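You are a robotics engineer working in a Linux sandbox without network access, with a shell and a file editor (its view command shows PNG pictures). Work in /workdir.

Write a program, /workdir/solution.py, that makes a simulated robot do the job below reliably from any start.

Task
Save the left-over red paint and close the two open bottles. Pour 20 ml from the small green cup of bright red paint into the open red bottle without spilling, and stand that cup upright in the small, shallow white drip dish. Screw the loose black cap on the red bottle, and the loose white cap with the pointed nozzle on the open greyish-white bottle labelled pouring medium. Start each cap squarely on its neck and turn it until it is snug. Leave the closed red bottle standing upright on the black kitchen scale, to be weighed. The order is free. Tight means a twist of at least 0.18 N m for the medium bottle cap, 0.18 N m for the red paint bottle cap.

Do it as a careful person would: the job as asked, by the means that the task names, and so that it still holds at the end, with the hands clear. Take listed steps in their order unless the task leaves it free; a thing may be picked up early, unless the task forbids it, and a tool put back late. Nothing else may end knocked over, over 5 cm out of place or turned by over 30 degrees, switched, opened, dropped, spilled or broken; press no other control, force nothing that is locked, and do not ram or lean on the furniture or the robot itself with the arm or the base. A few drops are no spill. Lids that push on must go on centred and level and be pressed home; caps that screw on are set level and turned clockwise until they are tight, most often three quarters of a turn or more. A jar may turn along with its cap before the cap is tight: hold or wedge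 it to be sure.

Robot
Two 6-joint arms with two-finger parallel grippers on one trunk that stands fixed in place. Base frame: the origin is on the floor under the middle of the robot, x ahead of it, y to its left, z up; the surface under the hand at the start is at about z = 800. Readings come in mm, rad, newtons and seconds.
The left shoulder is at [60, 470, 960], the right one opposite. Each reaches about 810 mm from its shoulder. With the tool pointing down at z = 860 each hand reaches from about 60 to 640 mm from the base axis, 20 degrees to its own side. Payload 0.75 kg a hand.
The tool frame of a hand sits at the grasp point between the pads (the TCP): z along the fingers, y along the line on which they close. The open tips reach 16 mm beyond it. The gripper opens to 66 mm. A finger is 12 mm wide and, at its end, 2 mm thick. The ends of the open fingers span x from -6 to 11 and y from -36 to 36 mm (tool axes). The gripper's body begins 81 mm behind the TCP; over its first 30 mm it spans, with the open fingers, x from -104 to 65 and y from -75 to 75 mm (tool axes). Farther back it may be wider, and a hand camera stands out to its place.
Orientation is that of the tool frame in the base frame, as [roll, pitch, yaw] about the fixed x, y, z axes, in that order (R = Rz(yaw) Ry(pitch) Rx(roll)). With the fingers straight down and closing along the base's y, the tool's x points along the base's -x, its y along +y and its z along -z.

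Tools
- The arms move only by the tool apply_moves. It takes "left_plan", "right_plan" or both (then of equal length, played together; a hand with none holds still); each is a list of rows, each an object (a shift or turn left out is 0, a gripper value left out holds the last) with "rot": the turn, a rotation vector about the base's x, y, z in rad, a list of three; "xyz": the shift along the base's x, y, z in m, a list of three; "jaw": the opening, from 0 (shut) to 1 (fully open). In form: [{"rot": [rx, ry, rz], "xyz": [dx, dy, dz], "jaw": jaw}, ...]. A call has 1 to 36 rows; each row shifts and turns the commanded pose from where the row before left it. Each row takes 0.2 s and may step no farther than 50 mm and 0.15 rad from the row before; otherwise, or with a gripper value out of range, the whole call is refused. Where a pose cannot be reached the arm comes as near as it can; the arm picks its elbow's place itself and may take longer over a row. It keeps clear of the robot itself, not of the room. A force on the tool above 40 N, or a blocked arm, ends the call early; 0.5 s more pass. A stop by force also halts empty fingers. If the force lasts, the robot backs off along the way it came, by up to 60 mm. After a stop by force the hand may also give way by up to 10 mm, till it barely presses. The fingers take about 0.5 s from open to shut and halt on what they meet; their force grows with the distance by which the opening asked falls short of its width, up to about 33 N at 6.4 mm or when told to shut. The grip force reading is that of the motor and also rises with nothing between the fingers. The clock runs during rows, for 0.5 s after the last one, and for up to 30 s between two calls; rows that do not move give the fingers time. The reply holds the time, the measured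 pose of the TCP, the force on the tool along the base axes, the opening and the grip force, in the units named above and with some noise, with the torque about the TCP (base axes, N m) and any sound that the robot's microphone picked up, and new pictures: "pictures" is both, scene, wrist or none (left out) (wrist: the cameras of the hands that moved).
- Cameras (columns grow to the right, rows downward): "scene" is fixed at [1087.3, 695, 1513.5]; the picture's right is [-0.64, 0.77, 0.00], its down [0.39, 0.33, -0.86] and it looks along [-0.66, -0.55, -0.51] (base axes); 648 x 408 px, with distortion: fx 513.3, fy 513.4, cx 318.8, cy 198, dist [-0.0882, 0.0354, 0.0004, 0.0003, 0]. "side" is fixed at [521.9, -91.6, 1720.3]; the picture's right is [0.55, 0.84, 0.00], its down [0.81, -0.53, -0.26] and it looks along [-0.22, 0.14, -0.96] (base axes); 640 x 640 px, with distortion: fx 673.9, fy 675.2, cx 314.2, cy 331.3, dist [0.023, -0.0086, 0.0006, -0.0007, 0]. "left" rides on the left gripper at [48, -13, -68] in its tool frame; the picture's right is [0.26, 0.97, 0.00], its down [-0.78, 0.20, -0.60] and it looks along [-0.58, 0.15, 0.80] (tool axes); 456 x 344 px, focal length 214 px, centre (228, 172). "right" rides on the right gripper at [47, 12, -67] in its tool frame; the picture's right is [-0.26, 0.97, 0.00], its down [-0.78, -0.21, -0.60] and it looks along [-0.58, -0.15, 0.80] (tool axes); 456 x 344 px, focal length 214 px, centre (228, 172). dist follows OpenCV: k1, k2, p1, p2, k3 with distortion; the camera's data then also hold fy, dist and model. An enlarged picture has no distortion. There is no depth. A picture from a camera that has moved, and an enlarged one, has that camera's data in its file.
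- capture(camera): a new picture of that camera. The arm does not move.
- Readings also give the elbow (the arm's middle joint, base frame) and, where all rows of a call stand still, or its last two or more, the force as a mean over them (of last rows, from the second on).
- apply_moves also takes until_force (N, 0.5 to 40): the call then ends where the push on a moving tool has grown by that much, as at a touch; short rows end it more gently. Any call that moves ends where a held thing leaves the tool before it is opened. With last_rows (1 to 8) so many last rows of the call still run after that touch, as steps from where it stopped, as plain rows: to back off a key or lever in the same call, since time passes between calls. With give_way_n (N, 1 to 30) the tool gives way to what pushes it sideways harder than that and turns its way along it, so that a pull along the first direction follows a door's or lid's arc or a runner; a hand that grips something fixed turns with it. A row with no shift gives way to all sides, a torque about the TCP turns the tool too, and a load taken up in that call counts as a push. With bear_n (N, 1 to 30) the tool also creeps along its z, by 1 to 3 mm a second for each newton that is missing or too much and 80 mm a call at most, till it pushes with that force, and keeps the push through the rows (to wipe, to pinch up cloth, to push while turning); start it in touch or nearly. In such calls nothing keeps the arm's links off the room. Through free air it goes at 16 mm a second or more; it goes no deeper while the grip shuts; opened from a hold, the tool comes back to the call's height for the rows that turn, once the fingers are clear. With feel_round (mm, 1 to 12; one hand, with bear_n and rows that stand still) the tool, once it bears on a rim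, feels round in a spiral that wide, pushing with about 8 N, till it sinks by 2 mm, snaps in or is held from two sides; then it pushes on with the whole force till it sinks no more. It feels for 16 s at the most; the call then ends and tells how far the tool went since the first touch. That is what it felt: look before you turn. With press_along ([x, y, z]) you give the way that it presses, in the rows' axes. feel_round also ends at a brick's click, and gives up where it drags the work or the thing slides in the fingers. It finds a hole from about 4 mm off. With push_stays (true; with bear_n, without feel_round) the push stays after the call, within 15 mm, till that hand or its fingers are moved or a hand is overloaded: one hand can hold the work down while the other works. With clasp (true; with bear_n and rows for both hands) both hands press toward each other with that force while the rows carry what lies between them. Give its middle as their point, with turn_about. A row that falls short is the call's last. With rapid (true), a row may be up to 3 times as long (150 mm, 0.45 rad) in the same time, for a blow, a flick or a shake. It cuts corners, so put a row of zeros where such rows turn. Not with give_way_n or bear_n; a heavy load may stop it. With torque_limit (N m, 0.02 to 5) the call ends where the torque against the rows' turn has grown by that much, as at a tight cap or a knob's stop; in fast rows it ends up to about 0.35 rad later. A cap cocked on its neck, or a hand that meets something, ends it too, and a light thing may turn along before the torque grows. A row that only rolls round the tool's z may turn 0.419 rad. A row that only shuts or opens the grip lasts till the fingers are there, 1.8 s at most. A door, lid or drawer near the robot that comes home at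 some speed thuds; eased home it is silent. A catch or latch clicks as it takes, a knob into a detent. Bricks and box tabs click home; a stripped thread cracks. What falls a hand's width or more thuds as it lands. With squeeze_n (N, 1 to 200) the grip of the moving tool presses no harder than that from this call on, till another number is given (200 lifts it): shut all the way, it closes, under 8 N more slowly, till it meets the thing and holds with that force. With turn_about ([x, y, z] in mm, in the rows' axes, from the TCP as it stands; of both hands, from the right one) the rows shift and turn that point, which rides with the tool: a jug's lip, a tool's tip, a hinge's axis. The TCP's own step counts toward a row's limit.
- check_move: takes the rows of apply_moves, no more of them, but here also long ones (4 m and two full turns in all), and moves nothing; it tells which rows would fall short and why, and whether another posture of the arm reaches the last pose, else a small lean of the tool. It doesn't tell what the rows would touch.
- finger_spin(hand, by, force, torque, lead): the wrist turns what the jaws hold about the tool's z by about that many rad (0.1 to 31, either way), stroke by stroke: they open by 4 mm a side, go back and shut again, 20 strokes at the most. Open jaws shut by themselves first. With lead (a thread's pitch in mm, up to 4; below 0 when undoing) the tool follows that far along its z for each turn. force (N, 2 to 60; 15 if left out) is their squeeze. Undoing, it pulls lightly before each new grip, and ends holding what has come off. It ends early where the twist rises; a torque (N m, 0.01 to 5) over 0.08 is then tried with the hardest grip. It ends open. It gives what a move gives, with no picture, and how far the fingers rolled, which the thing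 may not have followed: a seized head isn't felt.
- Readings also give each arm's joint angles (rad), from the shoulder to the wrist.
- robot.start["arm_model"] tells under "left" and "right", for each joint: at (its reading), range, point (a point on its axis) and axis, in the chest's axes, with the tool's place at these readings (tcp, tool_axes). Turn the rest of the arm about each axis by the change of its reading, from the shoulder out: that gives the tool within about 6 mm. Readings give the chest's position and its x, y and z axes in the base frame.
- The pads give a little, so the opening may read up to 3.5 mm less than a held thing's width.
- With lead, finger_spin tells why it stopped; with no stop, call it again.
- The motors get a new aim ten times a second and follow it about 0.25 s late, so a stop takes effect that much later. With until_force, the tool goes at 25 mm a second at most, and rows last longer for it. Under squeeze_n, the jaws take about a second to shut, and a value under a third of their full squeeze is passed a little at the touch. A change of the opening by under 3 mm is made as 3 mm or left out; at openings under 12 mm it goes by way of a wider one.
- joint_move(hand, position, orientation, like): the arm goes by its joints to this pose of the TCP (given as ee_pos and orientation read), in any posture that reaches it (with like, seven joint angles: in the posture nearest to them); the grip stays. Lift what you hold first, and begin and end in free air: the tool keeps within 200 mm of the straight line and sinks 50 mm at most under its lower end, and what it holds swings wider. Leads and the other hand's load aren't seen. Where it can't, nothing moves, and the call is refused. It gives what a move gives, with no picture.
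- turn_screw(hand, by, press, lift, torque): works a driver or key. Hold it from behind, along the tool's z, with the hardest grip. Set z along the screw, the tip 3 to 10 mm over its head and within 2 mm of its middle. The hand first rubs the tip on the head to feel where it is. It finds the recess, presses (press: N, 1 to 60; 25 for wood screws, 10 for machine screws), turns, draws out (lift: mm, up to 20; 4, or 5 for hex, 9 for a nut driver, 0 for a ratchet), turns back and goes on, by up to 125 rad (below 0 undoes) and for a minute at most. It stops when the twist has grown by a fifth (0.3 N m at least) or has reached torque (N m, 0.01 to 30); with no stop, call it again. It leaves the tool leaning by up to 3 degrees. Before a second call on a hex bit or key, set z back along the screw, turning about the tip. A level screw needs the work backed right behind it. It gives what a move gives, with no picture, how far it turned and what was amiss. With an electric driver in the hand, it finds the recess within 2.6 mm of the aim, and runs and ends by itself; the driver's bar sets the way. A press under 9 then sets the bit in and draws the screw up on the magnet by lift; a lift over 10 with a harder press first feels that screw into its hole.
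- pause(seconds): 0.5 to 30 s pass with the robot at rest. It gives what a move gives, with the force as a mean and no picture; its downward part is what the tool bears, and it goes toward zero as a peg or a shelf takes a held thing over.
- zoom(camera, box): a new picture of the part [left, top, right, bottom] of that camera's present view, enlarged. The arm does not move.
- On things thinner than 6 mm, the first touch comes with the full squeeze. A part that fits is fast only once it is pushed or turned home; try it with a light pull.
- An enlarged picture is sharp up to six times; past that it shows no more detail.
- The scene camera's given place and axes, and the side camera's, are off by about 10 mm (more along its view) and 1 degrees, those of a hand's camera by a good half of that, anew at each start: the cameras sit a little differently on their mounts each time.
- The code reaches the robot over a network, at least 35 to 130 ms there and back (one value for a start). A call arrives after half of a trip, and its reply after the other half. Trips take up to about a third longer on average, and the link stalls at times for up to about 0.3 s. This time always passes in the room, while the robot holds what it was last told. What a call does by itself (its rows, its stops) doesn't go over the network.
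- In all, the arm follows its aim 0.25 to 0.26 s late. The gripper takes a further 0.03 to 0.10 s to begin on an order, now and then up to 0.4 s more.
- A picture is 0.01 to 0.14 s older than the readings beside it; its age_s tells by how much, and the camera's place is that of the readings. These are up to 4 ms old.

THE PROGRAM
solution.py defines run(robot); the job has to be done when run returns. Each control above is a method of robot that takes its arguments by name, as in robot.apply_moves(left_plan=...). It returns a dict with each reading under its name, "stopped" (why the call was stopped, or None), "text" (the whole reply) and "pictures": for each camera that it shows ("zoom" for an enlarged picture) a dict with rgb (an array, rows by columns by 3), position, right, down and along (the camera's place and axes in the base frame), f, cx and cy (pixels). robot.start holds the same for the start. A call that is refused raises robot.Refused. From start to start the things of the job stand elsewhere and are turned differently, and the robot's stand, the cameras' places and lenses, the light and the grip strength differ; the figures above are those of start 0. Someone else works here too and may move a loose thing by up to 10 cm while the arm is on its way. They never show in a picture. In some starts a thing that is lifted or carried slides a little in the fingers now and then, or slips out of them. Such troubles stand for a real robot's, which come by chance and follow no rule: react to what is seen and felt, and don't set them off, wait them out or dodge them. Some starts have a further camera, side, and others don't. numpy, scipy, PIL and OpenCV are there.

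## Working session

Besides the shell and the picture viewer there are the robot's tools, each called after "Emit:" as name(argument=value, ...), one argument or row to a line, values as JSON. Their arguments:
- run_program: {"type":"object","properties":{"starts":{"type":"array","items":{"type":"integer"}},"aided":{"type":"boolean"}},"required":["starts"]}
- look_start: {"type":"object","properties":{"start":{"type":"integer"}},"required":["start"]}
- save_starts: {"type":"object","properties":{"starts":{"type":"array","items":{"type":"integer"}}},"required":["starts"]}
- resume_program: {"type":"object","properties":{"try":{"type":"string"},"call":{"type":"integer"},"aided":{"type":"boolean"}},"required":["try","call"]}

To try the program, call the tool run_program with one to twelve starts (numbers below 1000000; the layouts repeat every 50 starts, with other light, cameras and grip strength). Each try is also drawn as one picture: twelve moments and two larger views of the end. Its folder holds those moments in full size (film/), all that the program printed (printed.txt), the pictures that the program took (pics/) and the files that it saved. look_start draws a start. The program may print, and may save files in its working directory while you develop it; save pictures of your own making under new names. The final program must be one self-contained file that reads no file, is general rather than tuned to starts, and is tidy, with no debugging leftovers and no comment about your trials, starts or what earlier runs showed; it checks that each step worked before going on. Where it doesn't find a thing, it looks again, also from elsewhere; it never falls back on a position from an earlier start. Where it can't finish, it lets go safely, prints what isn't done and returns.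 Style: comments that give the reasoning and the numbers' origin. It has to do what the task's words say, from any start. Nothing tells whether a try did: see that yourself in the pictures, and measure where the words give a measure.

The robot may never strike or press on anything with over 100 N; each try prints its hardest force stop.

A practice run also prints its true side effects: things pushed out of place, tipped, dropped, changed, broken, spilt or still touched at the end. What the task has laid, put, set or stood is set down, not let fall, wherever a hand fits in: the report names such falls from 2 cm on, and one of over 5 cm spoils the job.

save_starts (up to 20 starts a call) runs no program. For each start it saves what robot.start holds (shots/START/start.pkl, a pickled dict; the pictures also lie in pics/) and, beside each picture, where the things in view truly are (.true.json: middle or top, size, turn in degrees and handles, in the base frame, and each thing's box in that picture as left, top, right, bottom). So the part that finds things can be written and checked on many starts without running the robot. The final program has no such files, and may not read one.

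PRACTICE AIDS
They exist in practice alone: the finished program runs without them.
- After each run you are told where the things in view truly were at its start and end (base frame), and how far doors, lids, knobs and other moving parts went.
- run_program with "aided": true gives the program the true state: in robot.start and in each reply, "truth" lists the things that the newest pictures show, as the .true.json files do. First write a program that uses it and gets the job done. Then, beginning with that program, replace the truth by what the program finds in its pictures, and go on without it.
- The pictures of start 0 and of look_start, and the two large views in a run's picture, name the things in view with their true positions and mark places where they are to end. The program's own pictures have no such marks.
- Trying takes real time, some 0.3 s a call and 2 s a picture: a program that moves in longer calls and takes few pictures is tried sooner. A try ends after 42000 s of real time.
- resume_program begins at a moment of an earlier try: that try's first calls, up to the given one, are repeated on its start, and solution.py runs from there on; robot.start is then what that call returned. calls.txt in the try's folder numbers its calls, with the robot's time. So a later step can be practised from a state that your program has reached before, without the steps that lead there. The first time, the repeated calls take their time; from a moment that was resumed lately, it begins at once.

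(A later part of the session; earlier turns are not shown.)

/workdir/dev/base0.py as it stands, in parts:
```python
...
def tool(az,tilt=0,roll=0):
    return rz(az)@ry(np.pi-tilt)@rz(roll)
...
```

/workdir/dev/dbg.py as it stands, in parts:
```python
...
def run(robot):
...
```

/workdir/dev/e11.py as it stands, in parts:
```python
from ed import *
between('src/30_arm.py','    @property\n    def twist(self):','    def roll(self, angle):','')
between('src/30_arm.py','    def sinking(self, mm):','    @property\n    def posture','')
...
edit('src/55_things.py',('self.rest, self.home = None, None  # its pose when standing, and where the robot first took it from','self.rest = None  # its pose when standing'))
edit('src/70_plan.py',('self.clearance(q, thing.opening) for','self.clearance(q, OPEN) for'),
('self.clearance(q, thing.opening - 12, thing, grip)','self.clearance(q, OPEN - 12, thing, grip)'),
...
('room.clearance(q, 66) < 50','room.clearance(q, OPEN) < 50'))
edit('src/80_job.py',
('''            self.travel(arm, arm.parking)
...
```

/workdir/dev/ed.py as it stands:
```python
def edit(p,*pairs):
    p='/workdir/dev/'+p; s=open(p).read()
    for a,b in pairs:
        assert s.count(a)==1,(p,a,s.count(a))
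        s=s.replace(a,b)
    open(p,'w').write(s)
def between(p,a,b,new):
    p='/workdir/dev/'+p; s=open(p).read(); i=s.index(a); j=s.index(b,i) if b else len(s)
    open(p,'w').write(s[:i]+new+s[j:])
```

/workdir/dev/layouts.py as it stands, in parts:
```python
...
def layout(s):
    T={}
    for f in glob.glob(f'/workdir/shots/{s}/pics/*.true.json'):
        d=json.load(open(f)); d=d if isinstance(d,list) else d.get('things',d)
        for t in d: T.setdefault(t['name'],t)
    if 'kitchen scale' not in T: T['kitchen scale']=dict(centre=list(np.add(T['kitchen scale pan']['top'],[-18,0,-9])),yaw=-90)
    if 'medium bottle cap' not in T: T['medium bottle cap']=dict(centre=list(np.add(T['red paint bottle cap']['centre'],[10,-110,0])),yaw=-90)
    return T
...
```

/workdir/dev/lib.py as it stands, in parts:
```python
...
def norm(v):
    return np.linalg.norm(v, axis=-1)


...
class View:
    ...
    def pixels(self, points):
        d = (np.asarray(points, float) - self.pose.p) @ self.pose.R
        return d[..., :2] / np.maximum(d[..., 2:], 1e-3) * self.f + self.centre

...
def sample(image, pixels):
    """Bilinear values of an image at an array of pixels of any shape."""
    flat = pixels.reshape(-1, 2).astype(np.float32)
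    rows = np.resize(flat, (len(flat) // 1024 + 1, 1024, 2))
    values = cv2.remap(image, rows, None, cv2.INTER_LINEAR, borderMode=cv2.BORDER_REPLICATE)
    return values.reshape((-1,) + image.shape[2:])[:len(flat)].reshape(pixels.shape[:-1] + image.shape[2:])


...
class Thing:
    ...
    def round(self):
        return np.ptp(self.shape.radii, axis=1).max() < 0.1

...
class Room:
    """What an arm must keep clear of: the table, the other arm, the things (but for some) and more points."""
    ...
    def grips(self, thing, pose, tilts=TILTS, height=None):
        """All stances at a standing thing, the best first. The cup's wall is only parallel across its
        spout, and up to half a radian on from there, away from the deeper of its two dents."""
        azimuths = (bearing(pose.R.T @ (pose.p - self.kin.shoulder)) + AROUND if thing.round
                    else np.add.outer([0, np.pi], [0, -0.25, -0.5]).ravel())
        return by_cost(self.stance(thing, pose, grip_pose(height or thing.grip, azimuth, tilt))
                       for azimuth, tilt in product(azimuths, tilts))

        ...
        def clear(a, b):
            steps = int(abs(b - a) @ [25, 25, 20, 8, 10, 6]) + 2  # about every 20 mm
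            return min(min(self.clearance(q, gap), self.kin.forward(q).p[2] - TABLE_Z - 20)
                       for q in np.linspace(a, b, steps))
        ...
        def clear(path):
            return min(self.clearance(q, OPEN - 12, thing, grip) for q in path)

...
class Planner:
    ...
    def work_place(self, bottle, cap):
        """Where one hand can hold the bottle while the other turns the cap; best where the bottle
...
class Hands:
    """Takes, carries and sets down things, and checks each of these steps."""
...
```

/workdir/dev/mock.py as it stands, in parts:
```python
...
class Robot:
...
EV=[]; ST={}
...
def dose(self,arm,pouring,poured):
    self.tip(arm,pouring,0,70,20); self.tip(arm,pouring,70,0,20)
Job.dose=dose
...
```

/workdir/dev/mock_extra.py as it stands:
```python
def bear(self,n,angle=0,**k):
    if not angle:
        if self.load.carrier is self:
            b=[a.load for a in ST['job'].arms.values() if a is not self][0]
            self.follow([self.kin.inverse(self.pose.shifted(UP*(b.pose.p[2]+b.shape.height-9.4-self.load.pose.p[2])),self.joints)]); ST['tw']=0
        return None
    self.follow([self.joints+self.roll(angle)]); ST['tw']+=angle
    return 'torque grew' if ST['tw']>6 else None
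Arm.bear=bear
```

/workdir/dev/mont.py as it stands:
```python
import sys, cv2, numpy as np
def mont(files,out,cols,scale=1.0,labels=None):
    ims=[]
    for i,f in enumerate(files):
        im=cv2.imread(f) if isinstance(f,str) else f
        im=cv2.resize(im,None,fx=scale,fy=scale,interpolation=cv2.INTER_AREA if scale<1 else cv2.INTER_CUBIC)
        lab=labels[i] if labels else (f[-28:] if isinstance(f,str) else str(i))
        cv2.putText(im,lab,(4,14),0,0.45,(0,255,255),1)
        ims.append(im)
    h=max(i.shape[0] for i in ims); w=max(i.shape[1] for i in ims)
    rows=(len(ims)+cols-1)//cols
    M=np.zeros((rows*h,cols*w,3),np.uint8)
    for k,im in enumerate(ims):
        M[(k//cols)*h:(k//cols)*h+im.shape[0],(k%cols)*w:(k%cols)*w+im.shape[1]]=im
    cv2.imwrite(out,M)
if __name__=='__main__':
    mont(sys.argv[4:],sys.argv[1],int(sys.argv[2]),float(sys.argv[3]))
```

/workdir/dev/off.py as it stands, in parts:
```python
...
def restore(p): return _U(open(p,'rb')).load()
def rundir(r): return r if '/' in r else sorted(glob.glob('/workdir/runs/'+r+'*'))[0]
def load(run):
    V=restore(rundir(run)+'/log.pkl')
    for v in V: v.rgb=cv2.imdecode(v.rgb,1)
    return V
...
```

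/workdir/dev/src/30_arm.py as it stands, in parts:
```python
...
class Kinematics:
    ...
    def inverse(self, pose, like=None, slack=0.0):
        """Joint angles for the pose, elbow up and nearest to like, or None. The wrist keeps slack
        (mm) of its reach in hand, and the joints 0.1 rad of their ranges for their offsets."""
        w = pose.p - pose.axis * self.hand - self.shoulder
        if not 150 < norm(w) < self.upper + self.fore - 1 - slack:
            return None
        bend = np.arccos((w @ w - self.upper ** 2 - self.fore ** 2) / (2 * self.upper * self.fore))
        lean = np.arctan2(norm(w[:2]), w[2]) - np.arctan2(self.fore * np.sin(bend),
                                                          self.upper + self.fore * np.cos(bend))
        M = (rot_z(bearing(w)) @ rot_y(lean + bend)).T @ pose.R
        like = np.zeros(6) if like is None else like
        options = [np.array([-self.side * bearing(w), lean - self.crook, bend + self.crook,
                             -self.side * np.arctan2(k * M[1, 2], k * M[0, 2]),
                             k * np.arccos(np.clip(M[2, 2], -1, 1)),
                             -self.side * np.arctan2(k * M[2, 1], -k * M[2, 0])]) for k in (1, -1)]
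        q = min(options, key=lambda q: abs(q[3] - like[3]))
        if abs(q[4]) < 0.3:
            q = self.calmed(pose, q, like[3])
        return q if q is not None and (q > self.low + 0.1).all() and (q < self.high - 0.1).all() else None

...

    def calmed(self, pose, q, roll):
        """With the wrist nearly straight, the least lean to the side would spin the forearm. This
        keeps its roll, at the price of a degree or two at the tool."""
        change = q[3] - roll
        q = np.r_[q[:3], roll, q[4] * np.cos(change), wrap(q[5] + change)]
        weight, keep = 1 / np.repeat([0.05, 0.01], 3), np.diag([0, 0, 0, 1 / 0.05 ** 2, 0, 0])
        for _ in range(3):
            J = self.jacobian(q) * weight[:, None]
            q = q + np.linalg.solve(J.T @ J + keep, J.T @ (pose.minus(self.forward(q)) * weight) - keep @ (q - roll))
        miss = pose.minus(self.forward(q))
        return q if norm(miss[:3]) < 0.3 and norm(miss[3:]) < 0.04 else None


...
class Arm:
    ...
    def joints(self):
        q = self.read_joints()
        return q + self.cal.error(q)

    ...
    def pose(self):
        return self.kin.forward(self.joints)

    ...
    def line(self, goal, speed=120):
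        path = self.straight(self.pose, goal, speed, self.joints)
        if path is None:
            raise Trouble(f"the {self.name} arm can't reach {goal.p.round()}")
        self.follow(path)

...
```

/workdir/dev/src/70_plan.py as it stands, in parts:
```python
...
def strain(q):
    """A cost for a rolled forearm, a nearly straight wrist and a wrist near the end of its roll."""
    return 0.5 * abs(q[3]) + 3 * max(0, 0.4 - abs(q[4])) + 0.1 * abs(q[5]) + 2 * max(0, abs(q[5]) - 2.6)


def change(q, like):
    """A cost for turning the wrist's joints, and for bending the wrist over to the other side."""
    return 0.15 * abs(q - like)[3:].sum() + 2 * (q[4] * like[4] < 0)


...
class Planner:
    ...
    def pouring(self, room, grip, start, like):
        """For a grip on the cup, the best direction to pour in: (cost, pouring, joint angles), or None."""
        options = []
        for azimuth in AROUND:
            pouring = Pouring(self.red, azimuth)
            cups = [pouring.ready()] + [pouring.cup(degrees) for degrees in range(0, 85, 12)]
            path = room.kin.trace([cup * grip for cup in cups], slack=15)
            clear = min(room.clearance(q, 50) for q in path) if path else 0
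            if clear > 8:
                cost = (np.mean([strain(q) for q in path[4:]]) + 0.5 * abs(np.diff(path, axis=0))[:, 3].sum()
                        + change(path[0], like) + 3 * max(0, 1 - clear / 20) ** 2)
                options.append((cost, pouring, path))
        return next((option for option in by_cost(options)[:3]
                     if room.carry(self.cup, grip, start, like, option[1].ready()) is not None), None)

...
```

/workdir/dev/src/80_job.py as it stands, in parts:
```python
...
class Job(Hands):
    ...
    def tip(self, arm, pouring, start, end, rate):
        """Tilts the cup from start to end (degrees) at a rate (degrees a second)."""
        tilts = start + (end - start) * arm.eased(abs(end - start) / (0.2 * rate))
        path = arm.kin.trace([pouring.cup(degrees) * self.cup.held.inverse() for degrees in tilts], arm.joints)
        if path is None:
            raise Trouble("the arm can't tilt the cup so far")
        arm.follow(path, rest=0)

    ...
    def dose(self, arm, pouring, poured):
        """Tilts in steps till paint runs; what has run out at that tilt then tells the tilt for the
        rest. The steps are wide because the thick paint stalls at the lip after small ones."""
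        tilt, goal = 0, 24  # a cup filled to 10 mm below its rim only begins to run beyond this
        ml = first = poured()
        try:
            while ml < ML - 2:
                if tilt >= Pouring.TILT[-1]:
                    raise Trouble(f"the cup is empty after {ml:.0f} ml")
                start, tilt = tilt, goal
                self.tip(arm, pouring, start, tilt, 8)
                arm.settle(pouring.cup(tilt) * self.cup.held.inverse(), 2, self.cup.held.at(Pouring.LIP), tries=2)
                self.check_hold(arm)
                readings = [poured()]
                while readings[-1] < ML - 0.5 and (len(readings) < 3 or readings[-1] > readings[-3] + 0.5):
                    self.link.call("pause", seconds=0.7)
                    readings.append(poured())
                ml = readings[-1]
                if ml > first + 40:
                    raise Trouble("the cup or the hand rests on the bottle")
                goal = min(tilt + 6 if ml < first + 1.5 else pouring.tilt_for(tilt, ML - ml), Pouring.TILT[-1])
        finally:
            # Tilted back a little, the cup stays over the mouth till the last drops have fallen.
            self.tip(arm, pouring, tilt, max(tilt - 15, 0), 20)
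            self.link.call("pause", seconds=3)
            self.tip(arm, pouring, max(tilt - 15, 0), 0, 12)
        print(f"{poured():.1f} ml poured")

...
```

```bash
cd /workdir; cp dev/lib.py dev/lib_v1.py; for s in 0 7; do echo == $s; grep -E "=====|bear|TROUBLE|STOPPED|tip|SOUND" runs/028_start$s/notes.txt | cut -c1-200; done; grep -B12 -A14 "tip: TROUBLE\|tip:.*TROUBLE" runs/028_start7/notes.txt | cut -c1-170 | head -60
```

```text
== 0
   0.0 #0 ===== 0 find the things
  58.6 #29 ===== 1 pour 20 ml into the red bottle
 211.8 #111 tip:left 0.0 -> 24.0 
 216.7 #117 tip:left 24.0 -> 30.0 
 221.7 #123 tip:left 30.0 -> 36.0 
 226.6 #129 tip:left 36.0 -> 42.0 
 231.5 #135 tip:left 42.0 -> 48.0 
 236.7 #141 tip:left 48.0 -> 54.0 
 249.2 #157 tip:left 54.0 -> 62.4 
 255.6 #165 tip:left 62.4 -> 47.4 
 264.4 #167 tip:left 47.4 -> 0.0 
 273.0 #171 ===== 2 stand the cup in the dish
 303.8 #195 ===== 3 close the red bottle
 456.2 #296   bear right [6] {} moved [ 0.1  0.2 -0.1] z 968.6 rolled -0.00 T [-0.12, 0.07, 0.02] None
 463.3 #297   bear right [6] {'feel_round': 4} moved [ 0.5  2.8 -9.5] z 959.1 rolled 0.01 T [0.39, 0.12, -0.03]  hand): it sank and bears again, or is held fr
 469.1 #298   bear right [5.  2.5] {'torque_limit': 0.3} moved [ 0.1  0.5 -2.2] z 956.8 rolled 2.49 T [-0.69, 0.19, 0.08] None
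 476.7 #300   bear right [5.  2.9] {'torque_limit': 0.3} moved [ 0.2 -0.4 -1.8] z 955.1 rolled 2.25 T [0.39, 0.0, -0.22]  hand): the torque grew by the amount asked; t
 500.2 #311 ===== 4 stand the red bottle on the scale
 555.2 #350 ===== 5 close the medium bottle
 682.4 #436   bear right [6] {} moved [-0.2  0.1 -8.6] z 969.2 rolled -0.00 T [-0.75, 0.39, 0.04] None
 688.2 #437   bear right [5.  2.5] {'torque_limit': 0.3} moved [-0.  -0.  -2.3] z 967.0 rolled 2.49 T [-0.06, -0.81, 0.05] None
 695.6 #439   bear right [5.   2.91] {'torque_limit': 0.3} moved [-0.8  0.8 -2.6] z 964.3 rolled 2.24 T [0.04, 0.04, -0.32]  hand): the torque grew by the amount asked; t
 717.6 #450 ===== 6 see that all is still in place
== 7
   0.0 #0 ===== 0 find the things
  57.6 #29 ===== 1 pour 20 ml into the red bottle
 220.9 #112 tip:left 0.0 -> 24.0 
 225.7 #118 tip:left 24.0 -> 30.0 
 230.6 #124 tip:left 30.0 -> 36.0 
 235.4 #130 tip:left 36.0 -> 42.0 
 240.2 #136 tip:left 42.0 -> 48.0 
 245.1 #142 tip:left 48.0 -> 54.0 
 254.7 #157 tip:left TROUBLE the arm can't tilt the cup so far
 254.7 #157 tip:left TROUBLE the arm can't tilt the cup so far
 299.5 #192 ===== 1 pour 20 ml into the red bottle
 355.3 #232 tip:left 0.0 -> 24.0 
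 360.1 #238 tip:left 24.0 -> 30.0 
 365.0 #244 tip:left 30.0 -> 36.0 
 369.8 #250 tip:left 36.0 -> 42.0 
 374.6 #256 tip:left 42.0 -> 48.0 
 379.5 #262 tip:left 48.0 -> 54.0 
 390.2 #276 tip:left 54.0 -> 63.1 
 398.8 #286 tip:left 63.1 -> 48.1 
 407.8 #288 tip:left 48.1 -> 0.0 
 416.0 #292 ===== 2 stand the cup in the dish
 498.3 #353 ===== 3 close the red bottle
 634.4 #441   bear right [6] {} moved [-0.   0.2 -0.1] z 968.5 rolled -0.00 T [-0.31, 0.02, -0.03] None
 636.9 #442   bear right [6] {'feel_round': 4} moved [ 0.7  0.4 -9.5] z 959.0 rolled -0.00 T [-0.12, -0.07, -0.03]  hand): it sank and bears again, or is held fr
 642.7 #443   bear right [5.  2.5] {'torque_limit': 0.3} moved [ 0.4  1.3 -2. ] z 957.0 rolled 2.50 T [-0.55, 0.29, 0.07] None
 651.1 #445   bear right [5.  2.9] {'torque_limit': 0.3} moved [ 0.7 -1.8 -2.5] z 954.5 rolled 2.38 T [-0.2, -0.16, -0.17]  hand): the torque grew by the amount asked; t
 673.2 #456 ===== 4 stand the red bottle on the scale
 720.6 #490 ===== 5 close the medium bottle
 845.5 #577   bear right [6] {} moved [ 0.1 -0.   0. ] z 977.4 rolled -0.00 T [-0.49, 0.35, -0.06] None
 857.6 #578   bear right [6] {'feel_round': 4} moved [ 2.3  1.5 -9.1] z 968.3 rolled -0.00 T [-0.31, 0.36, 0.02]  hand): it sank and bears again, or is held fr
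 863.5 #579   bear right [5.  2.5] {'torque_limit': 0.3} moved [ 1.1  0.1 -2. ] z 966.3 rolled 2.50 T [0.08, -0.44, 0.1] None
 871.1 #581   bear right [5.  2.9] {'torque_limit': 0.3} moved [-1.1  0.4 -3. ] z 963.3 rolled 2.18 T [-0.21, 0.16, -0.19]  hand): the torque grew by the amount asked; t
 893.3 #592 ===== 6 see that all is still in place
 241.6 #139 weigh: 149 right 
 243.0 #141 weigh: 149 right 
 245.1 #142 tip:left 48.0 -> 54.0 
 245.1 #142   settle left [395. 204. 986.] [ 1.2 -0.5  0.5] -> [ 1.2 -0.5  0.5] 0.8deg n 0 F [12. -9. -0.]
 245.1 #143 weigh: 149 right 
 246.4 #145 weigh: 151 right 
 247.8 #147 weigh: 153 right 
 249.2 #149 weigh: 154 right 
 250.6 #151 weigh: 154 right 
 251.9 #153 weigh: 155 right 
 253.3 #155 weigh: 155 right 
 254.7 #157 weigh: 155 right 
 254.7 #157 tip:left TROUBLE the arm can't tilt the cup so far
 254.7 #157 tip:left TROUBLE the arm can't tilt the cup so far
 265.8 #160   settle left [385.  54. 999.] [-0.8 -1.2  0. ] -> [-0.8 -1.2  0. ] 0.5deg n 0 F [-16.  21. -10.]
 270.2 #162   settle left [410.  22. 854.] [-2.3  3.4  0.1] -> [1.8 0.4 0.1] 0.6deg n 1 F [-12.  16.  -1.]
 270.2 #162 carry:left  
 270.2 #165 refresh:left False 
 270.2 #168 measure_held:cup,left at [404.7  20.5 819.8] moved [-0.5 -0.  -0.4] [-0.9  0.8  0.7] deg tilt 1.6 like 0.45 true-mine [-1.3  1.2  0.4] tilt 2 
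 276.3 #171   settle left [407.  21. 813.] [ 1.4 -1.   4.5] -> [ 0.6  0.5 -0.8] 0.2deg n 2 F [-4.  7.  0.]
 285.5 #178   settle left [407.  21. 805.] [-0.9  1.4 -3.3] -> [ 0.4  1.4 -1.1] 0.2deg n 6 F [-13.  20.  -2.]
 291.1 #181 jaws: left (66.0,) -> 65.4 F 0.0 
 299.5 #184 release:left  
 299.5 #184 put:left  
 299.5 #192 ===== 1 pour 20 ml into the red bottle
 307.2 #193 jaws: left (66.0,) -> 65.4 F 0.1 
 313.5 #195   settle left [407.  20. 890.] [-1.8 -0.3 -2.9] -> [ 0.1  0.6 -0.6] 0.3deg n 1 F [ 5. -5.  5.]
 313.5 #198 refresh:left,cup False 
```

View /workdir/runs/028_start7/film.png

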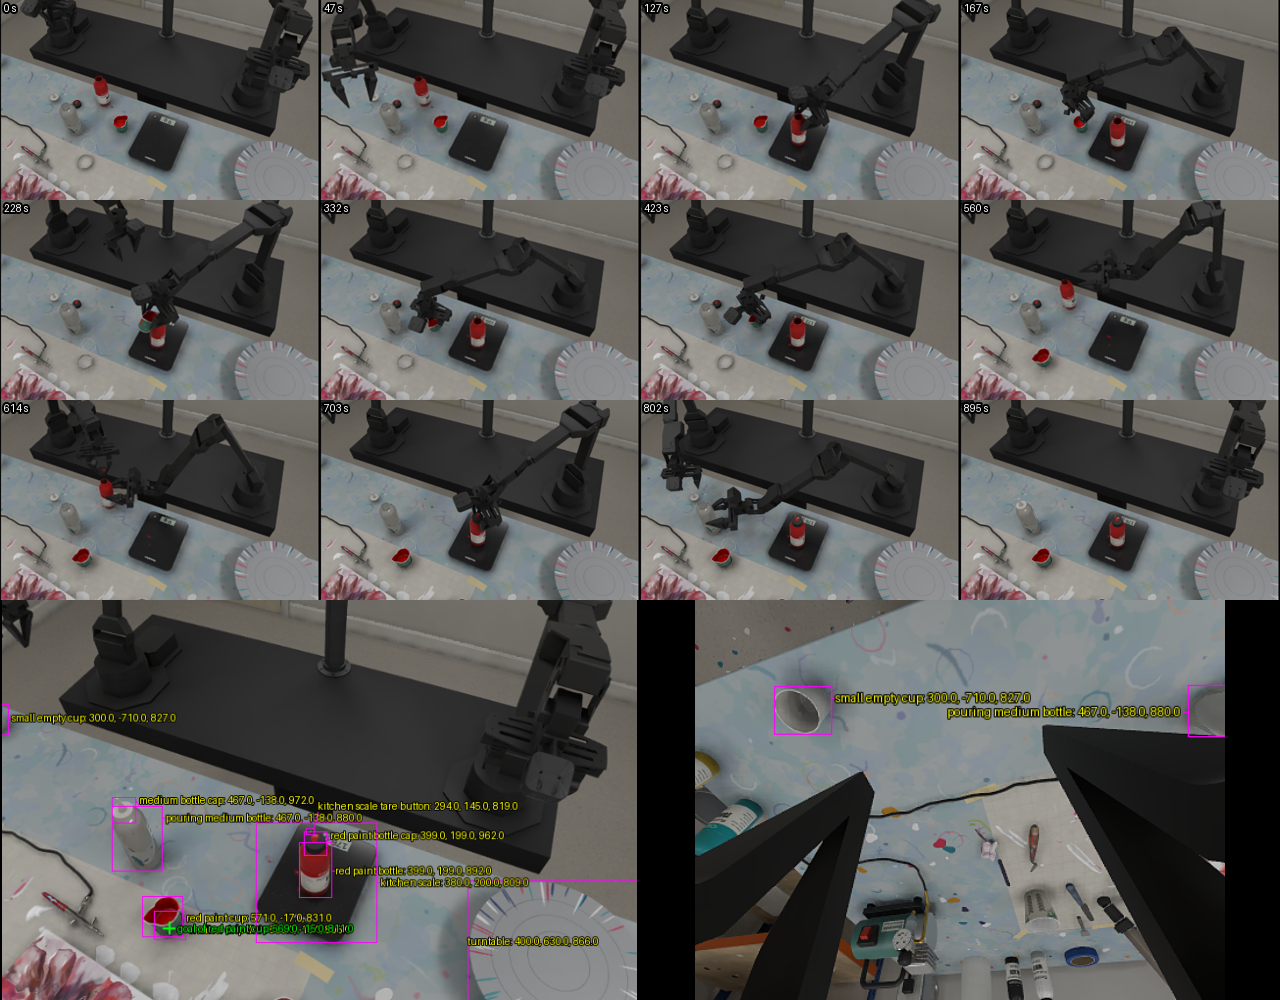

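```bash
cd /workdir/dev; python3 - <<'E'
from off import *
M=restore(rundir('028_start7')+'/moves.pkl')
for m in M:
    if 100<=m['call']<=160 or 228<=m['call']<=290:
        if m['arm']=='left': print(m['call'],m['n'],m['tag'][:10],m['pose'].p.round(),m['q'].round(2))
E
sed -n '/===== 1/,/tip:left 0.0/p' ../runs/028_start7/notes.txt | tail -22 | cut -c1-170; sed -n 140,175p ../runs/028_start7/notes.txt | grep weigh | tr '\n' ' '
```

```text
110 8  [447. 161. 976.] [ 0.68  0.5   1.14 -0.02  1.52 -0.03]
112 18 tip:left [434. 174. 989.] [ 0.67  0.16  1.66  0.02  0.93 -0.07]
118 7 tip:left [430. 177. 994.] [ 0.67  0.09  1.78  0.03  0.77 -0.09]
124 7 tip:left [426. 180. 997.] [ 0.66  0.03  1.88  0.05  0.63 -0.12]
130 7 tip:left [ 424.  181. 1000.] [ 0.66 -0.02  1.98  0.1   0.48 -0.16]
136 7 tip:left [424. 182. 999.] [ 0.66 -0.05  2.06  0.17  0.32 -0.24]
142 7 tip:left [421. 184. 998.] [ 0.66 -0.07  2.15  0.35  0.16 -0.42]
160 20 carry:left [386.  55. 999.] [ 0.92  0.64  0.83 -0.03  1.68  0.91]
230 8  [445. 163. 970.] [ 0.69  0.5   1.17 -0.04  1.51 -0.08]
232 18 tip:left [431. 174. 982.] [ 0.68  0.16  1.68 -0.02  0.9  -0.09]
238 7 tip:left [429. 176. 986.] [ 0.68  0.1   1.79 -0.01  0.76 -0.11]
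244 7 tip:left [427. 178. 990.] [ 0.68  0.04  1.89 -0.    0.61 -0.11]
250 7 tip:left [423. 181. 993.] [ 0.68 -0.01  1.99  0.03  0.46 -0.15]
256 7 tip:left [425. 181. 992.] [ 0.68 -0.03  2.07  0.04  0.29 -0.15]
262 7 tip:left [423. 181. 991.] [ 0.68 -0.05  2.15  0.2   0.13 -0.31]
276 9 tip:left [422. 181. 995.] [ 0.69 -0.05  2.26 -0.03 -0.15 -0.07]
277 3  [421. 184. 991.] [ 0.68 -0.05  2.26 -0.08 -0.13 -0.03]
278 3  [424. 181. 998.] [ 0.68 -0.05  2.25 -0.2  -0.15  0.09]
286 7 tip:left [423. 181. 991.] [ 0.68 -0.03  2.08 -0.    0.29 -0.11]
288 24 tip:left [442. 159. 968.] [ 0.69  0.5   1.17 -0.02  1.49 -0.1 ]
290 8  [459. 150. 980.] [ 0.69  0.57  1.   -0.04  1.59 -0.08]
 299.5 #192 ===== 1 pour 20 ml into the red bottle
 307.2 #193 jaws: left (66.0,) -> 65.4 F 0.1 
 313.5 #195   settle left [407.  20. 890.] [-1.8 -0.3 -2.9] -> [ 0.1  0.6 -0.6] 0.3deg n 1 F [ 5. -5.  5.]
 313.5 #198 refresh:left,cup False 
 313.5 #201 measure:cup,left at [406.7  20.1 800. ] moved [0.2 0.  0. ] [0. 0. 1.] deg tilt 0.0 like 0.59 true-mine [-1.7  0.9  0.2] tilt 0 
 323.9 #208   settle left [407.  20. 875.] [1.  0.  3.9] -> [ 0.2 -0.6  0.5] 0.4deg n 6 F [-15.  19.  -4.]
 327.5 #210   settle left [407.  20. 833.] [-1.   0.1 -4.6] -> [-0.4  0.3 -0.1] 0.3deg n 1 F [ 4. -5.  5.]
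 330.3 #211 jaws: left (0, 8) -> 46.5 F 6.3 
 332.3 #212   settle left [406.  21. 849.] [0.1 0.2 0.5] -> [0.1 0.2 0.5] 0.2deg n 0 F [ 4. -4. -8.]
 332.3 #212 take:cup  cpu 7
 335.6 #213   settle left [382.  53. 980.] [ 0.9 -0.1  0.3] -> [ 0.9 -0.1  0.3] 0.3deg n 0 F [-0.  1. -9.]
 339.0 #214   settle left [460. 150. 980.] [ 0.1 -1.   3.7] -> [ 0.1 -1.   3.7] 0.5deg n 0 F [ 20. -17.   4.]
 339.0 #214 carry:left  
 339.0 #217 refresh:left,red bottle False 
 341.2 #218 jaws: right (66.0,) -> 66.0 F 0.0 
 346.3 #221 weigh: 155 right 
 346.3 #224 measure:red bottle,left,right at [401.5 199.1 818. ] moved [0. 0. 0.] [0. 0. 0.] deg tilt 0.0 like 0.53 true-mine [-1.5  0.9 -0.7] tilt 0 
 346.3 #228 measure_held:cup,left,right at [460.2 151.3 949.2] moved [ 0.7 -0.7  0.7] [-0.1 -0.6  2.1] deg tilt 0.7 like 0.54 true-mine [-1.9 -0.2 -0. ] tilt 0 
 346.3 #229 weigh: 155 right 
 351.0 #230   settle left [444. 164. 970.] [-0.3  0.1 -0.2] -> [-0.3  0.1 -0.2] 0.2deg n 0 F [ 18. -16.   3.]
 351.0 #231 weigh: 155 right 
 355.3 #232 tip:left 0.0 -> 24.0 
 374.6 #257 weigh: 155 right   376.0 #259 weigh: 155 right   377.4 #261 weigh: 155 right   379.5 #263 weigh: 155 right   380.9 #265 weigh: 155 right   382.2 #267 weigh: 156 right   383.6 #269 weigh: 156 right   385.0 #271 weigh: 157 right   386.3 #273 weigh: 157 right   387.7 #275 weigh: 157 right   392.6 #279 weigh: 168 right   393.9 #281 weigh: 169 right   395.3 #283 weigh: 170 right   396.7 #285 weigh: 171 right   407.8 #289 weigh: 172 right  
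```

```bash
cd /workdir/dev; cat > e12.py <<'E'
from ed import *
edit('src/30_arm.py',
('q = self.calmed(pose, q, like[3])','q = self.calmed(pose, q, like[3], 0.04 if slack else 0.1)'),
('def calmed(self, pose, q, roll):','def calmed(self, pose, q, roll, lean):'),
('keeps its roll, at the price of a degree or two at the tool.','keeps its roll, at the price of a lean of the tool (rad, at most).'),
('norm(miss[3:]) < 0.04 else None','norm(miss[3:]) < lean else None'))
edit('src/70_plan.py',
('''                cost = (np.mean([strain(q) for q in path[4:]]) + 0.5 * abs(np.diff(path, axis=0))[:, 3].sum()
                        + change(path[0], like) + 3 * max(0, 1 - clear / 20) ** 2)
''','''                cost = (max(strain(q) for q in path[3:]) + 0.3 * abs(np.diff(path, axis=0))[:, 3].sum()
                        + change(path[0], like) + 3 * max(0, 1 - clear / 20) ** 2 + 2 * (path[0][4] * path[-1][4] < 0))
'''))
edit('src/80_job.py',
('''                start, tilt = tilt, goal
                self.tip(arm, pouring, start, tilt, 8)
''','''                self.tip(arm, pouring, tilt, goal, 8)
                tilt = goal
'''))
s=open('mock.py').read()
s=s.replace("    self.tip(arm,pouring,0,70,20); self.tip(arm,pouring,70,0,20)","    self.tip(arm,pouring,0,60,20); EV.append('q45=%.1f,%.1f'%tuple(arm.joints[3:5])); self.tip(arm,pouring,60,80,20); self.tip(arm,pouring,80,0,20)")
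open('mock.py','w').write(s)
E
python3 e12.py; ./build.sh dev/dbg.py; cd ..; export OMP_NUM_THREADS=1 OPENBLAS_NUM_THREADS=1; (python3 dev/mock.py 'range(0,50,2)' > /tmp/m0 2>&1 &) ; (python3 dev/mock.py 'range(1,50,2)' > /tmp/m1 2>&1 &); sleep 560; cat /tmp/m0 /tmp/m1 | cut -c1-220
```

```text
0 | | L:red0.0 L:cup0.3 q45=1.2,1.7 | | L:red0.0 L:red1.5 R:bla0.0 | L:red0.0 | R:med0.6 L:med1.5 R:whi0.0 | (4.0, 'stand the cup in the dish', 'left') 1070 rows 36s
2 | | L:red0.3 L:cup0.3 q45=-0.6,1.8 | | L:red0.0 L:red1.5 R:bla0.0 | L:red0.0 | R:med0.3 L:med1.5 R:whi0.0 | (4.0, 'pour 20 ml into the red bottle', 'left') 1116 rows 60s
4 | | L:red0.0 L:cup0.0 q45=-0.8,1.8 | | R:bla0.3 L:red0.0 R:red1.5 L:bla0.0 | L:red0.0 | R:med0.3 L:med1.5 R:whi0.0 | (4.0, 'stand the cup in the dish', 'left') 1215 rows 71s
6 | | L:red0.3 L:cup0.0 q45=0.9,1.7 | | L:red0.3 L:red1.5 R:bla0.0 | L:red0.3 | R:med0.3 L:med1.5 R:whi0.0 | (4.0, 'stand the cup in the dish', 'left') 1087 rows 40s
8 | | L:red0.6 L:cup0.0 q45=-0.9,1.7 | | L:red0.0 L:red1.5 R:bla0.0 | L:red0.0 | R:med0.0 L:med1.5 R:whi0.0 | (4.0, 'pour 20 ml into the red bottle', 'left') 1126 rows 51s
10 | | L:red0.3 L:cup0.6 q45=-0.4,1.6 | | R:med0.6 L:red0.0 L:red1.5 R:bla0.0 | L:red0.0 | R:med0.6 L:med1.5 R:whi0.0 | (4.2, 'pour 20 ml into the red bottle', 'left') 1221 rows 71s
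12 | | L:red0.3 L:cup0.0 q45=0.8,1.9 | | L:red0.0 L:red1.5 R:bla0.0 | L:red0.0 | R:med0.0 L:med1.5 R:whi0.0 | (4.0, 'stand the cup in the dish', 'left') 1095 rows 42s
14 | | L:red0.6 L:cup0.0 q45=-0.9,1.7 | | L:red0.0 L:red1.5 R:bla0.0 | L:red0.0 | R:med0.0 L:med1.5 R:whi0.0 | (4.0, 'stand the cup in the dish', 'left') 1117 rows 61s
16 | | L:red0.0 L:cup0.3 q45=-0.6,1.7 | | L:red0.0 L:red1.5 R:bla0.0 | L:red0.0 | R:med0.0 L:med1.5 R:whi0.0 | (4.0, 'pour 20 ml into the red bottle', 'left') 1159 rows 55s
18 | | L:red0.6 L:cup0.6 q45=0.4,1.7 | | L:red0.3 L:red1.5 R:bla0.0 | L:red0.3 | R:med0.0 L:med1.5 R:whi0.0 | (4.2, 'pour 20 ml into the red bottle', 'left') 1082 rows 32s
1 | | L:red0.3 R:cup0.3 L:cup0.6 q45=-0.4,1.8 | | L:red0.3 L:red1.5 R:bla0.0 | L:red0.3 | R:med0.3 L:med1.5 R:whi0.0 | (4.0, 'pour 20 ml into the red bottle', 'right') 1203 rows 70s
3 | | L:red0.3 L:cup0.0 q45=-0.8,1.8 | | L:red0.0 L:red1.5 R:bla0.0 | L:red0.0 | R:med0.3 L:med1.5 R:whi0.0 | (4.0, 'stand the cup in the dish', 'left') 1112 rows 65s
5 | | L:red0.0 L:cup0.0 q45=-0.9,1.7 | L:cup0.6 | R:med0.6 L:red0.0 L:red1.5 R:bla0.0 | L:red0.0 | R:med0.6 L:med1.5 R:whi0.0 | (4.0, 'stand the cup in the dish', 'left') 1310 rows 62s
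7 | | L:red0.3 L:cup0.6 q45=0.4,1.7 | | L:red0.3 L:red1.5 R:bla0.0 | L:red0.3 | R:med0.3 L:med1.5 R:whi0.0 | (4.2, 'pour 20 ml into the red bottle', 'left') 1108 rows 38s
9 | | L:red0.6 L:cup0.6 q45=0.4,1.7 | | L:red0.3 L:red1.5 R:bla0.0 | L:red0.3 | R:med0.6 L:med1.5 R:whi0.0 | (4.5, 'pour 20 ml into the red bottle', 'left') 1091 rows 39s
11 | | L:red0.3 L:cup0.3 q45=-0.6,1.9 | | R:med0.6 L:red0.0 L:red1.5 R:bla0.0 | L:red0.0 | L:med0.3 L:med1.5 R:whi0.0 | (4.4, 'pour 20 ml into the red bottle', 'left') 1251 rows 79s
13 | | L:red0.6 L:cup0.0 q45=0.9,1.7 | L:cup0.6 | L:red0.0 L:red1.5 R:bla0.0 | L:red0.0 | R:med0.0 L:med1.5 R:whi0.0 | (4.0, 'stand the cup in the dish', 'left') 1205 rows 47s
Trying to close the red bottle: no hand can get at the black cap as it stands
Trying to close the red bottle: no hand can get at the black cap as it stands
Trying to close the red bottle: no hand can get at the black cap as it stands
Trying to close the red bottle: no hand can get at the black cap as it stands
Not done: close the red bottle; stand the red bottle on the scale; close the medium bottle; see that all is still in place
15 | | L:red0.3 L:cup0.0 q45=0.9,1.8 | | L:med0.9 | | | (4.0, 'stand the cup in the dish', 'left') 457 rows 51s
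17 | | L:red0.6 L:cup0.3 q45=0.7,1.6 | | L:red0.0 L:red1.5 R:bla0.0 | L:red0.0 | R:med0.3 L:med1.5 R:whi0.0 | (4.8, 'pour 20 ml into the red bottle', 'left') 1099 rows 43s
19 | | L:red0.6 L:cup0.3 q45=-0.6,1.9 | | L:red0.0 L:red1.5 R:bla0.0 | L:red0.0 | R:med0.0 L:med1.5 R:whi0.0 | (4.4, 'pour 20 ml into the red bottle', 'left') 1116 rows 36s
```

```bash
cd /workdir; pgrep -fa mock.py; cat /tmp/m0 /tmp/m1 | grep -v "^Not done" | uniq | awk '$1>19 || $1+0==0' | cut -c1-200
```

```text
0 | | L:red0.0 L:cup0.3 q45=1.2,1.7 | | L:red0.0 L:red1.5 R:bla0.0 | L:red0.0 | R:med0.6 L:med1.5 R:whi0.0 | (4.0, 'stand the cup in the dish', 'left') 1070 rows 36s
Trying to close the red bottle: no hand can get at the black cap as it stands
20 | | L:red0.3 L:cup0.3 q45=0.5,1.8 | | L:med0.9 | | | (4.0, 'stand the cup in the dish', 'left') 475 rows 42s
22 | | L:red0.0 L:cup0.3 q45=0.7,1.7 | | L:red0.0 L:red1.5 R:bla0.0 | L:red0.0 | R:med0.6 L:med1.5 R:whi0.0 | (4.4, 'pour 20 ml into the red bottle', 'left') 1085 rows 34s
24 | | L:red0.6 L:cup0.6 q45=0.3,1.7 | | L:red0.0 L:red1.5 R:bla0.0 | L:red0.0 | R:med0.0 L:med1.5 R:whi0.0 | (4.2, 'pour 20 ml into the red bottle', 'left') 1096 rows 34s
26 | | L:red0.3 L:cup0.3 q45=-0.6,1.8 | | L:red0.0 L:red1.5 R:bla0.0 | L:red0.0 | R:med0.6 L:med1.5 R:whi0.0 | (4.0, 'pour 20 ml into the red bottle', 'left') 1105 rows 51s
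28 | | L:red0.3 L:cup0.3 q45=0.7,1.7 | | L:red0.0 L:red1.5 R:bla0.0 | L:red0.0 | R:med0.0 L:med1.5 R:whi0.0 | (4.8, 'pour 20 ml into the red bottle', 'left') 1102 rows 35s
30 | | L:red0.3 L:cup0.3 q45=0.7,1.6 | | L:red0.0 L:red1.5 R:bla0.0 | L:red0.0 | R:med0.3 L:med1.5 R:whi0.0 | (4.8, 'pour 20 ml into the red bottle', 'left') 1075 rows 34s
32 | | L:red0.3 L:cup0.3 q45=0.7,1.7 | | L:red0.3 L:red1.5 R:bla0.0 | L:red0.3 | R:med0.3 L:med1.5 R:whi0.0 | (4.8, 'pour 20 ml into the red bottle', 'left') 1091 rows 33s
34 | | L:red0.3 L:cup0.6 q45=0.4,1.6 | | L:red0.0 L:red1.5 R:bla0.0 | L:red0.0 | R:med0.3 L:med1.5 R:whi0.0 | (4.5, 'pour 20 ml into the red bottle', 'left') 1089 rows 37s
36 | | L:red0.3 L:cup0.6 q45=0.4,1.7 | | L:red0.3 L:red1.5 R:bla0.0 | L:red0.3 | R:med0.3 L:med1.5 R:whi0.0 | (4.5, 'pour 20 ml into the red bottle', 'left') 1104 rows 40s
38 | | L:red0.6 L:cup0.3 q45=0.7,1.6 | | L:red0.0 L:red1.5 R:bla0.0 | L:red0.0 | R:med0.0 L:med1.5 R:whi0.0 | (4.8, 'pour 20 ml into the red bottle', 'left') 1081 rows 37s
40 | | L:red0.6 L:cup0.3 q45=0.7,1.7 | | L:red0.0 L:red1.5 R:bla0.0 | L:red0.0 | R:med0.3 L:med1.5 R:whi0.0 | (4.8, 'pour 20 ml into the red bottle', 'left') 1104 rows 44s
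42 | | L:red0.3 L:cup0.3 q45=0.7,1.7 | | L:red0.0 L:red1.5 R:bla0.0 | L:red0.0 | R:med0.3 L:med1.5 R:whi0.0 | (4.8, 'pour 20 ml into the red bottle', 'left') 1102 rows 41s
44 | | L:red0.3 L:cup0.3 q45=0.7,1.6 | | L:red0.0 L:red1.5 R:bla0.0 | L:red0.0 | R:med0.3 L:med1.5 R:whi0.0 | (4.8, 'pour 20 ml into the red bottle', 'left') 1085 rows 46s
46 | | L:red0.6 L:cup0.0 q45=-0.9,1.7 | | L:red0.0 L:red1.5 R:bla0.0 | L:red0.0 | R:med0.0 L:med1.5 R:whi0.0 | (4.0, 'stand the cup in the dish', 'left') 1126 rows 61s
48 | | L:red0.3 L:cup0.3 q45=-0.6,1.7 | | L:red0.0 L:red1.5 R:bla0.0 | L:red0.0 | R:med0.0 L:med1.5 R:whi0.0 | (4.0, 'pour 20 ml into the red bottle', 'left') 1116 rows 50s
Trying to close the red bottle: no hand can get at the black cap as it stands
21 | | L:red0.3 L:cup0.3 q45=-1.1,1.8 | | L:red0.0 L:red1.5 R:bla0.0 | L:red0.0 | R:med0.6 L:med1.5 R:whi0.0 | (4.0, 'pour 20 ml into the red bottle', 'left') 1116 rows 31s
23 | | L:red0.6 L:cup0.3 q45=0.7,1.8 | R:cup0.6 | R:med0.6 L:red0.3 L:red1.5 R:bla0.0 | L:red0.3 | R:med0.6 L:med1.5 R:whi0.0 | (4.8, 'pour 20 ml into the red bottle', 'left') 1302 rows 47s
25 | | L:red0.3 L:cup0.0 q45=-0.9,1.8 | | L:red0.0 L:red1.5 R:bla0.0 | L:red0.0 | R:med0.3 L:med1.5 R:whi0.0 | (4.0, 'pour 20 ml into the red bottle', 'left') 1141 rows 51s
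27 | | L:red0.6 L:cup0.3 q45=-0.6,1.8 | | L:red0.0 L:red1.5 R:bla0.0 | L:red0.0 | R:med0.0 L:med1.5 R:whi0.0 | (4.0, 'pour 20 ml into the red bottle', 'left') 1134 rows 43s
Trying to close the red bottle: no hand can get at the black cap as it stands
29 | | L:red0.0 L:cup0.3 q45=-0.5,1.8 | | L:med0.6 | | | (4.0, 'pour 20 ml into the red bottle', 'left') 469 rows 58s
31 | | L:red0.3 L:cup0.3 q45=-0.6,1.8 | | L:red0.0 L:red1.5 R:bla0.0 | L:red0.0 | R:med0.0 L:med1.5 R:whi0.0 | (4.0, 'pour 20 ml into the red bottle', 'left') 1113 rows 56s
33 | | L:red0.3 L:cup0.3 q45=-1.1,1.8 | R:cup0.6 | R:med0.6 L:red0.0 L:red1.5 R:bla0.0 | L:red0.0 | R:med0.6 L:med1.5 R:whi0.0 | (4.0, 'pour 20 ml into the red bottle', 'left') 1322 rows 53s
35 | | L:red0.6 L:cup0.3 q45=0.7,1.8 | | L:red0.0 L:red1.5 R:bla0.0 | L:red0.0 | R:med0.0 L:med1.5 R:whi0.0 | (4.8, 'pour 20 ml into the red bottle', 'left') 1084 rows 35s
37 | | L:red0.6 L:cup0.0 q45=-0.8,1.8 | | L:red0.0 L:red1.5 R:bla0.0 | L:red0.0 | R:med0.3 L:med1.5 R:whi0.0 | (4.0, 'stand the cup in the dish', 'left') 1127 rows 54s
39 | | L:red0.6 L:cup0.0 q45=-1.0,1.6 | | L:red0.3 L:red1.5 R:bla0.0 | L:red0.3 | R:med0.0 L:med1.5 R:whi0.0 | (4.0, 'stand the cup in the dish', 'left') 1125 rows 50s
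41 | | L:red0.3 L:cup0.3 q45=0.7,1.6 | | R:med0.6 L:red0.0 L:red1.5 R:bla0.0 | L:red0.0 | L:med0.3 L:med1.5 R:whi0.0 | (4.8, 'pour 20 ml into the red bottle', 'left') 1189 rows 49s
43 | | L:red0.3 L:cup0.0 q45=-1.0,1.6 | L:cup0.6 | L:red0.6 L:red1.5 R:bla0.0 | L:red0.6 | R:med0.3 L:med1.5 R:whi0.0 | (4.0, 'stand the cup in the dish', 'left') 1244 rows 42s
45 | | L:red0.6 L:cup0.3 q45=-0.6,1.8 | | L:red0.0 L:red1.5 R:bla0.0 | L:red0.0 | R:med0.0 L:med1.5 R:whi0.0 | (4.0, 'pour 20 ml into the red bottle', 'left') 1149 rows 58s
47 | | L:red0.3 L:cup0.0 q45=0.8,1.9 | | L:red0.0 L:red1.5 R:bla0.0 | L:red0.0 | R:med0.0 L:med1.5 R:whi0.0 | (4.0, 'pour 20 ml into the red bottle', 'left') 1091 rows 37s
```

```bash
cd /workdir/dev; cat > t7.py <<'E'
from mock import *
import mock
_mr=Hands.make_reachable
def mr(self,thing,plan):
    W=self.world
    print('unreachable',thing.name,{n:t.pose.p[:2].round().tolist() for n,t in W.things.items() if t.pose})
    if thing.name.endswith('cap'):
        b=W.things['red bottle' if 'black' in thing.name else 'medium bottle']
        w=self.planner.work_place(b,thing); print(' work',w.cost,w.place,w.holder.name)
        for a in self.arms.values(): print('  ',a.name,'top grips',len(Room(W,a,[thing]).grips(thing,thing.pose,[0])),'any',len(Room(W,a,[thing]).grips(thing,thing.pose)))
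    return _mr(self,thing,plan)
Hands.make_reachable=mr
for s in eval(sys.argv[1]):
    EV.clear(); ST.clear(); ST.update(T=layout(s%50),least=(99,),rows=0,rng=np.random.default_rng(s) if s>=50 else None)
    lib.run(Robot(s%50)); print(s,' '.join(EV))
E
export OMP_NUM_THREADS=1 OPENBLAS_NUM_THREADS=1; python3 t7.py '[15]' 2>&1 | head -12 | cut -c1-260 & python3 t7.py '[29]' 2>&1 | head -12 | cut -c1-260; wait; python3 - <<'E'
from layouts import *
import numpy as np
for n in ('red paint cup','red paint bottle','pouring medium bottle','shallow drip dish','red paint bottle cap','medium bottle cap','kitchen scale'):
    P=np.array([layout(s)[n]['centre'][:2] for s in range(50)]); print(n,P.min(0),P.max(0))
E
```

```text
unreachable black cap {'scale': [380.0, 350.0], 'red bottle': [398.0, 350.0], 'cup': [557.0, 245.0], 'black cap': [360.0, -40.0], 'medium bottle': [444.0, -132.0], 'white cap': [370.0, -150.0], 'dish': [557.0, 245.0]}
 work 6.186213875732556 [400.95 191.3  800.  ] right
   left top grips 0 any 41
   right top grips 14 any 46
unreachable black cap {'scale': [380.0, 350.0], 'red bottle': [398.0, 350.0], 'cup': [557.0, 245.0], 'black cap': [360.0, -40.0], 'medium bottle': [441.0, 151.0], 'white cap': [370.0, -150.0], 'dish': [557.0, 245.0]}
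 work 6.157228579599451 [340.95 211.3  800.  ] right
   left top grips 0 any 37
   right top grips 17 any 70
Trying to close the red bottle: no hand can get at the black cap as it stands
unreachable black cap {'scale': [380.0, 350.0], 'red bottle': [398.0, 350.0], 'cup': [557.0, 245.0], 'black cap': [360.0, -40.0], 'medium bottle': [441.0, 151.0], 'white cap': [370.0, -150.0], 'dish': [557.0, 245.0]}
 work 6.157228579599451 [340.95 211.3  800.  ] right
   left top grips 0 any 37
unreachable black cap {'scale': [380.0, 350.0], 'red bottle': [398.0, 350.0], 'cup': [604.0, 153.0], 'black cap': [360.0, -40.0], 'medium bottle': [440.0, -71.0], 'white cap': [370.0, -150.0], 'dish': [604.0, 153.0]}
 work 6.186633102884286 [404.99 191.3  800.  ] right
   left top grips 0 any 24
   right top grips 0 any 23
unreachable black cap {'scale': [380.0, 350.0], 'red bottle': [398.0, 350.0], 'cup': [604.0, 153.0], 'black cap': [360.0, -40.0], 'medium bottle': [465.0, 131.0], 'white cap': [370.0, -150.0], 'dish': [604.0, 153.0]}
 work 6.132746646278035 [364.99 211.3  800.  ] right
   left top grips 0 any 38
   right top grips 17 any 70
Trying to close the red bottle: no hand can get at the black cap as it stands
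unreachable black cap {'scale': [380.0, 350.0], 'red bottle': [398.0, 350.0], 'cup': [604.0, 153.0], 'black cap': [360.0, -40.0], 'medium bottle': [465.0, 131.0], 'white cap': [370.0, -150.0], 'dish': [604.0, 153.0]}
 work 6.132746646278035 [364.99 211.3  800.  ] right
   left top grips 0 any 38
red paint cup [257. -64.] [486. 170.]
red paint bottle [ 259. -123.] [473. 104.]
pouring medium bottle [ 394. -320.] [569.  -9.]
shallow drip dish [362. -34.] [675. 245.]
red paint bottle cap [ 360. -190.] [460. -40.]
medium bottle cap [ 370. -300.] [ 470. -150.]
kitchen scale [380. 200.] [480. 350.]
```

```bash
cd /workdir/dev; python3 - <<'E'
from layouts import *
import numpy as np
for n in ('red paint cup','red paint bottle','pouring medium bottle','shallow drip dish'):
    P=np.array([np.subtract(layout(s)[n]['centre'][:2],layout(s)['kitchen scale']['centre'][:2]) for s in range(50)]); print(n,P.min(0),P.max(0),np.sort(P[:,0])[:6])
E
python3 - <<'E'
from off import *
job,k,c=restore(rundir('028_start7')+'/state_1.pkl')
V=load('028_start7')
v=[v for v in V if v.name=='side' and v.box is None][0]
X,Y=np.meshgrid(np.arange(100,800,1.),np.arange(-600,600,1.),indexing='ij')
im=sample(v.rgb,v.pixels(np.stack([X,Y,0*X+800],-1)))[...,::-1].copy()
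for x in range(100,800,50): cv2.line(im,(0,x-100),(30,x-100),(0,255,0)); cv2.putText(im,str(x),(32,x-96),0,.4,(0,255,0))
cv2.imwrite('m1.png',im)
E
```

```text
red paint cup [-123. -269.] [ 106. -133.] [-123. -121. -119. -116. -101.  -99.]
red paint bottle [-121. -387.] [  73. -174.] [-121. -108. -106. -105. -102.  -94.]
pouring medium bottle [  14. -570.] [ 140. -307.] [14. 37. 52. 55. 60. 61.]
shallow drip dish [ -18. -276.] [245. -62.] [-18.  22.  26.  55.  57.  60.]
```

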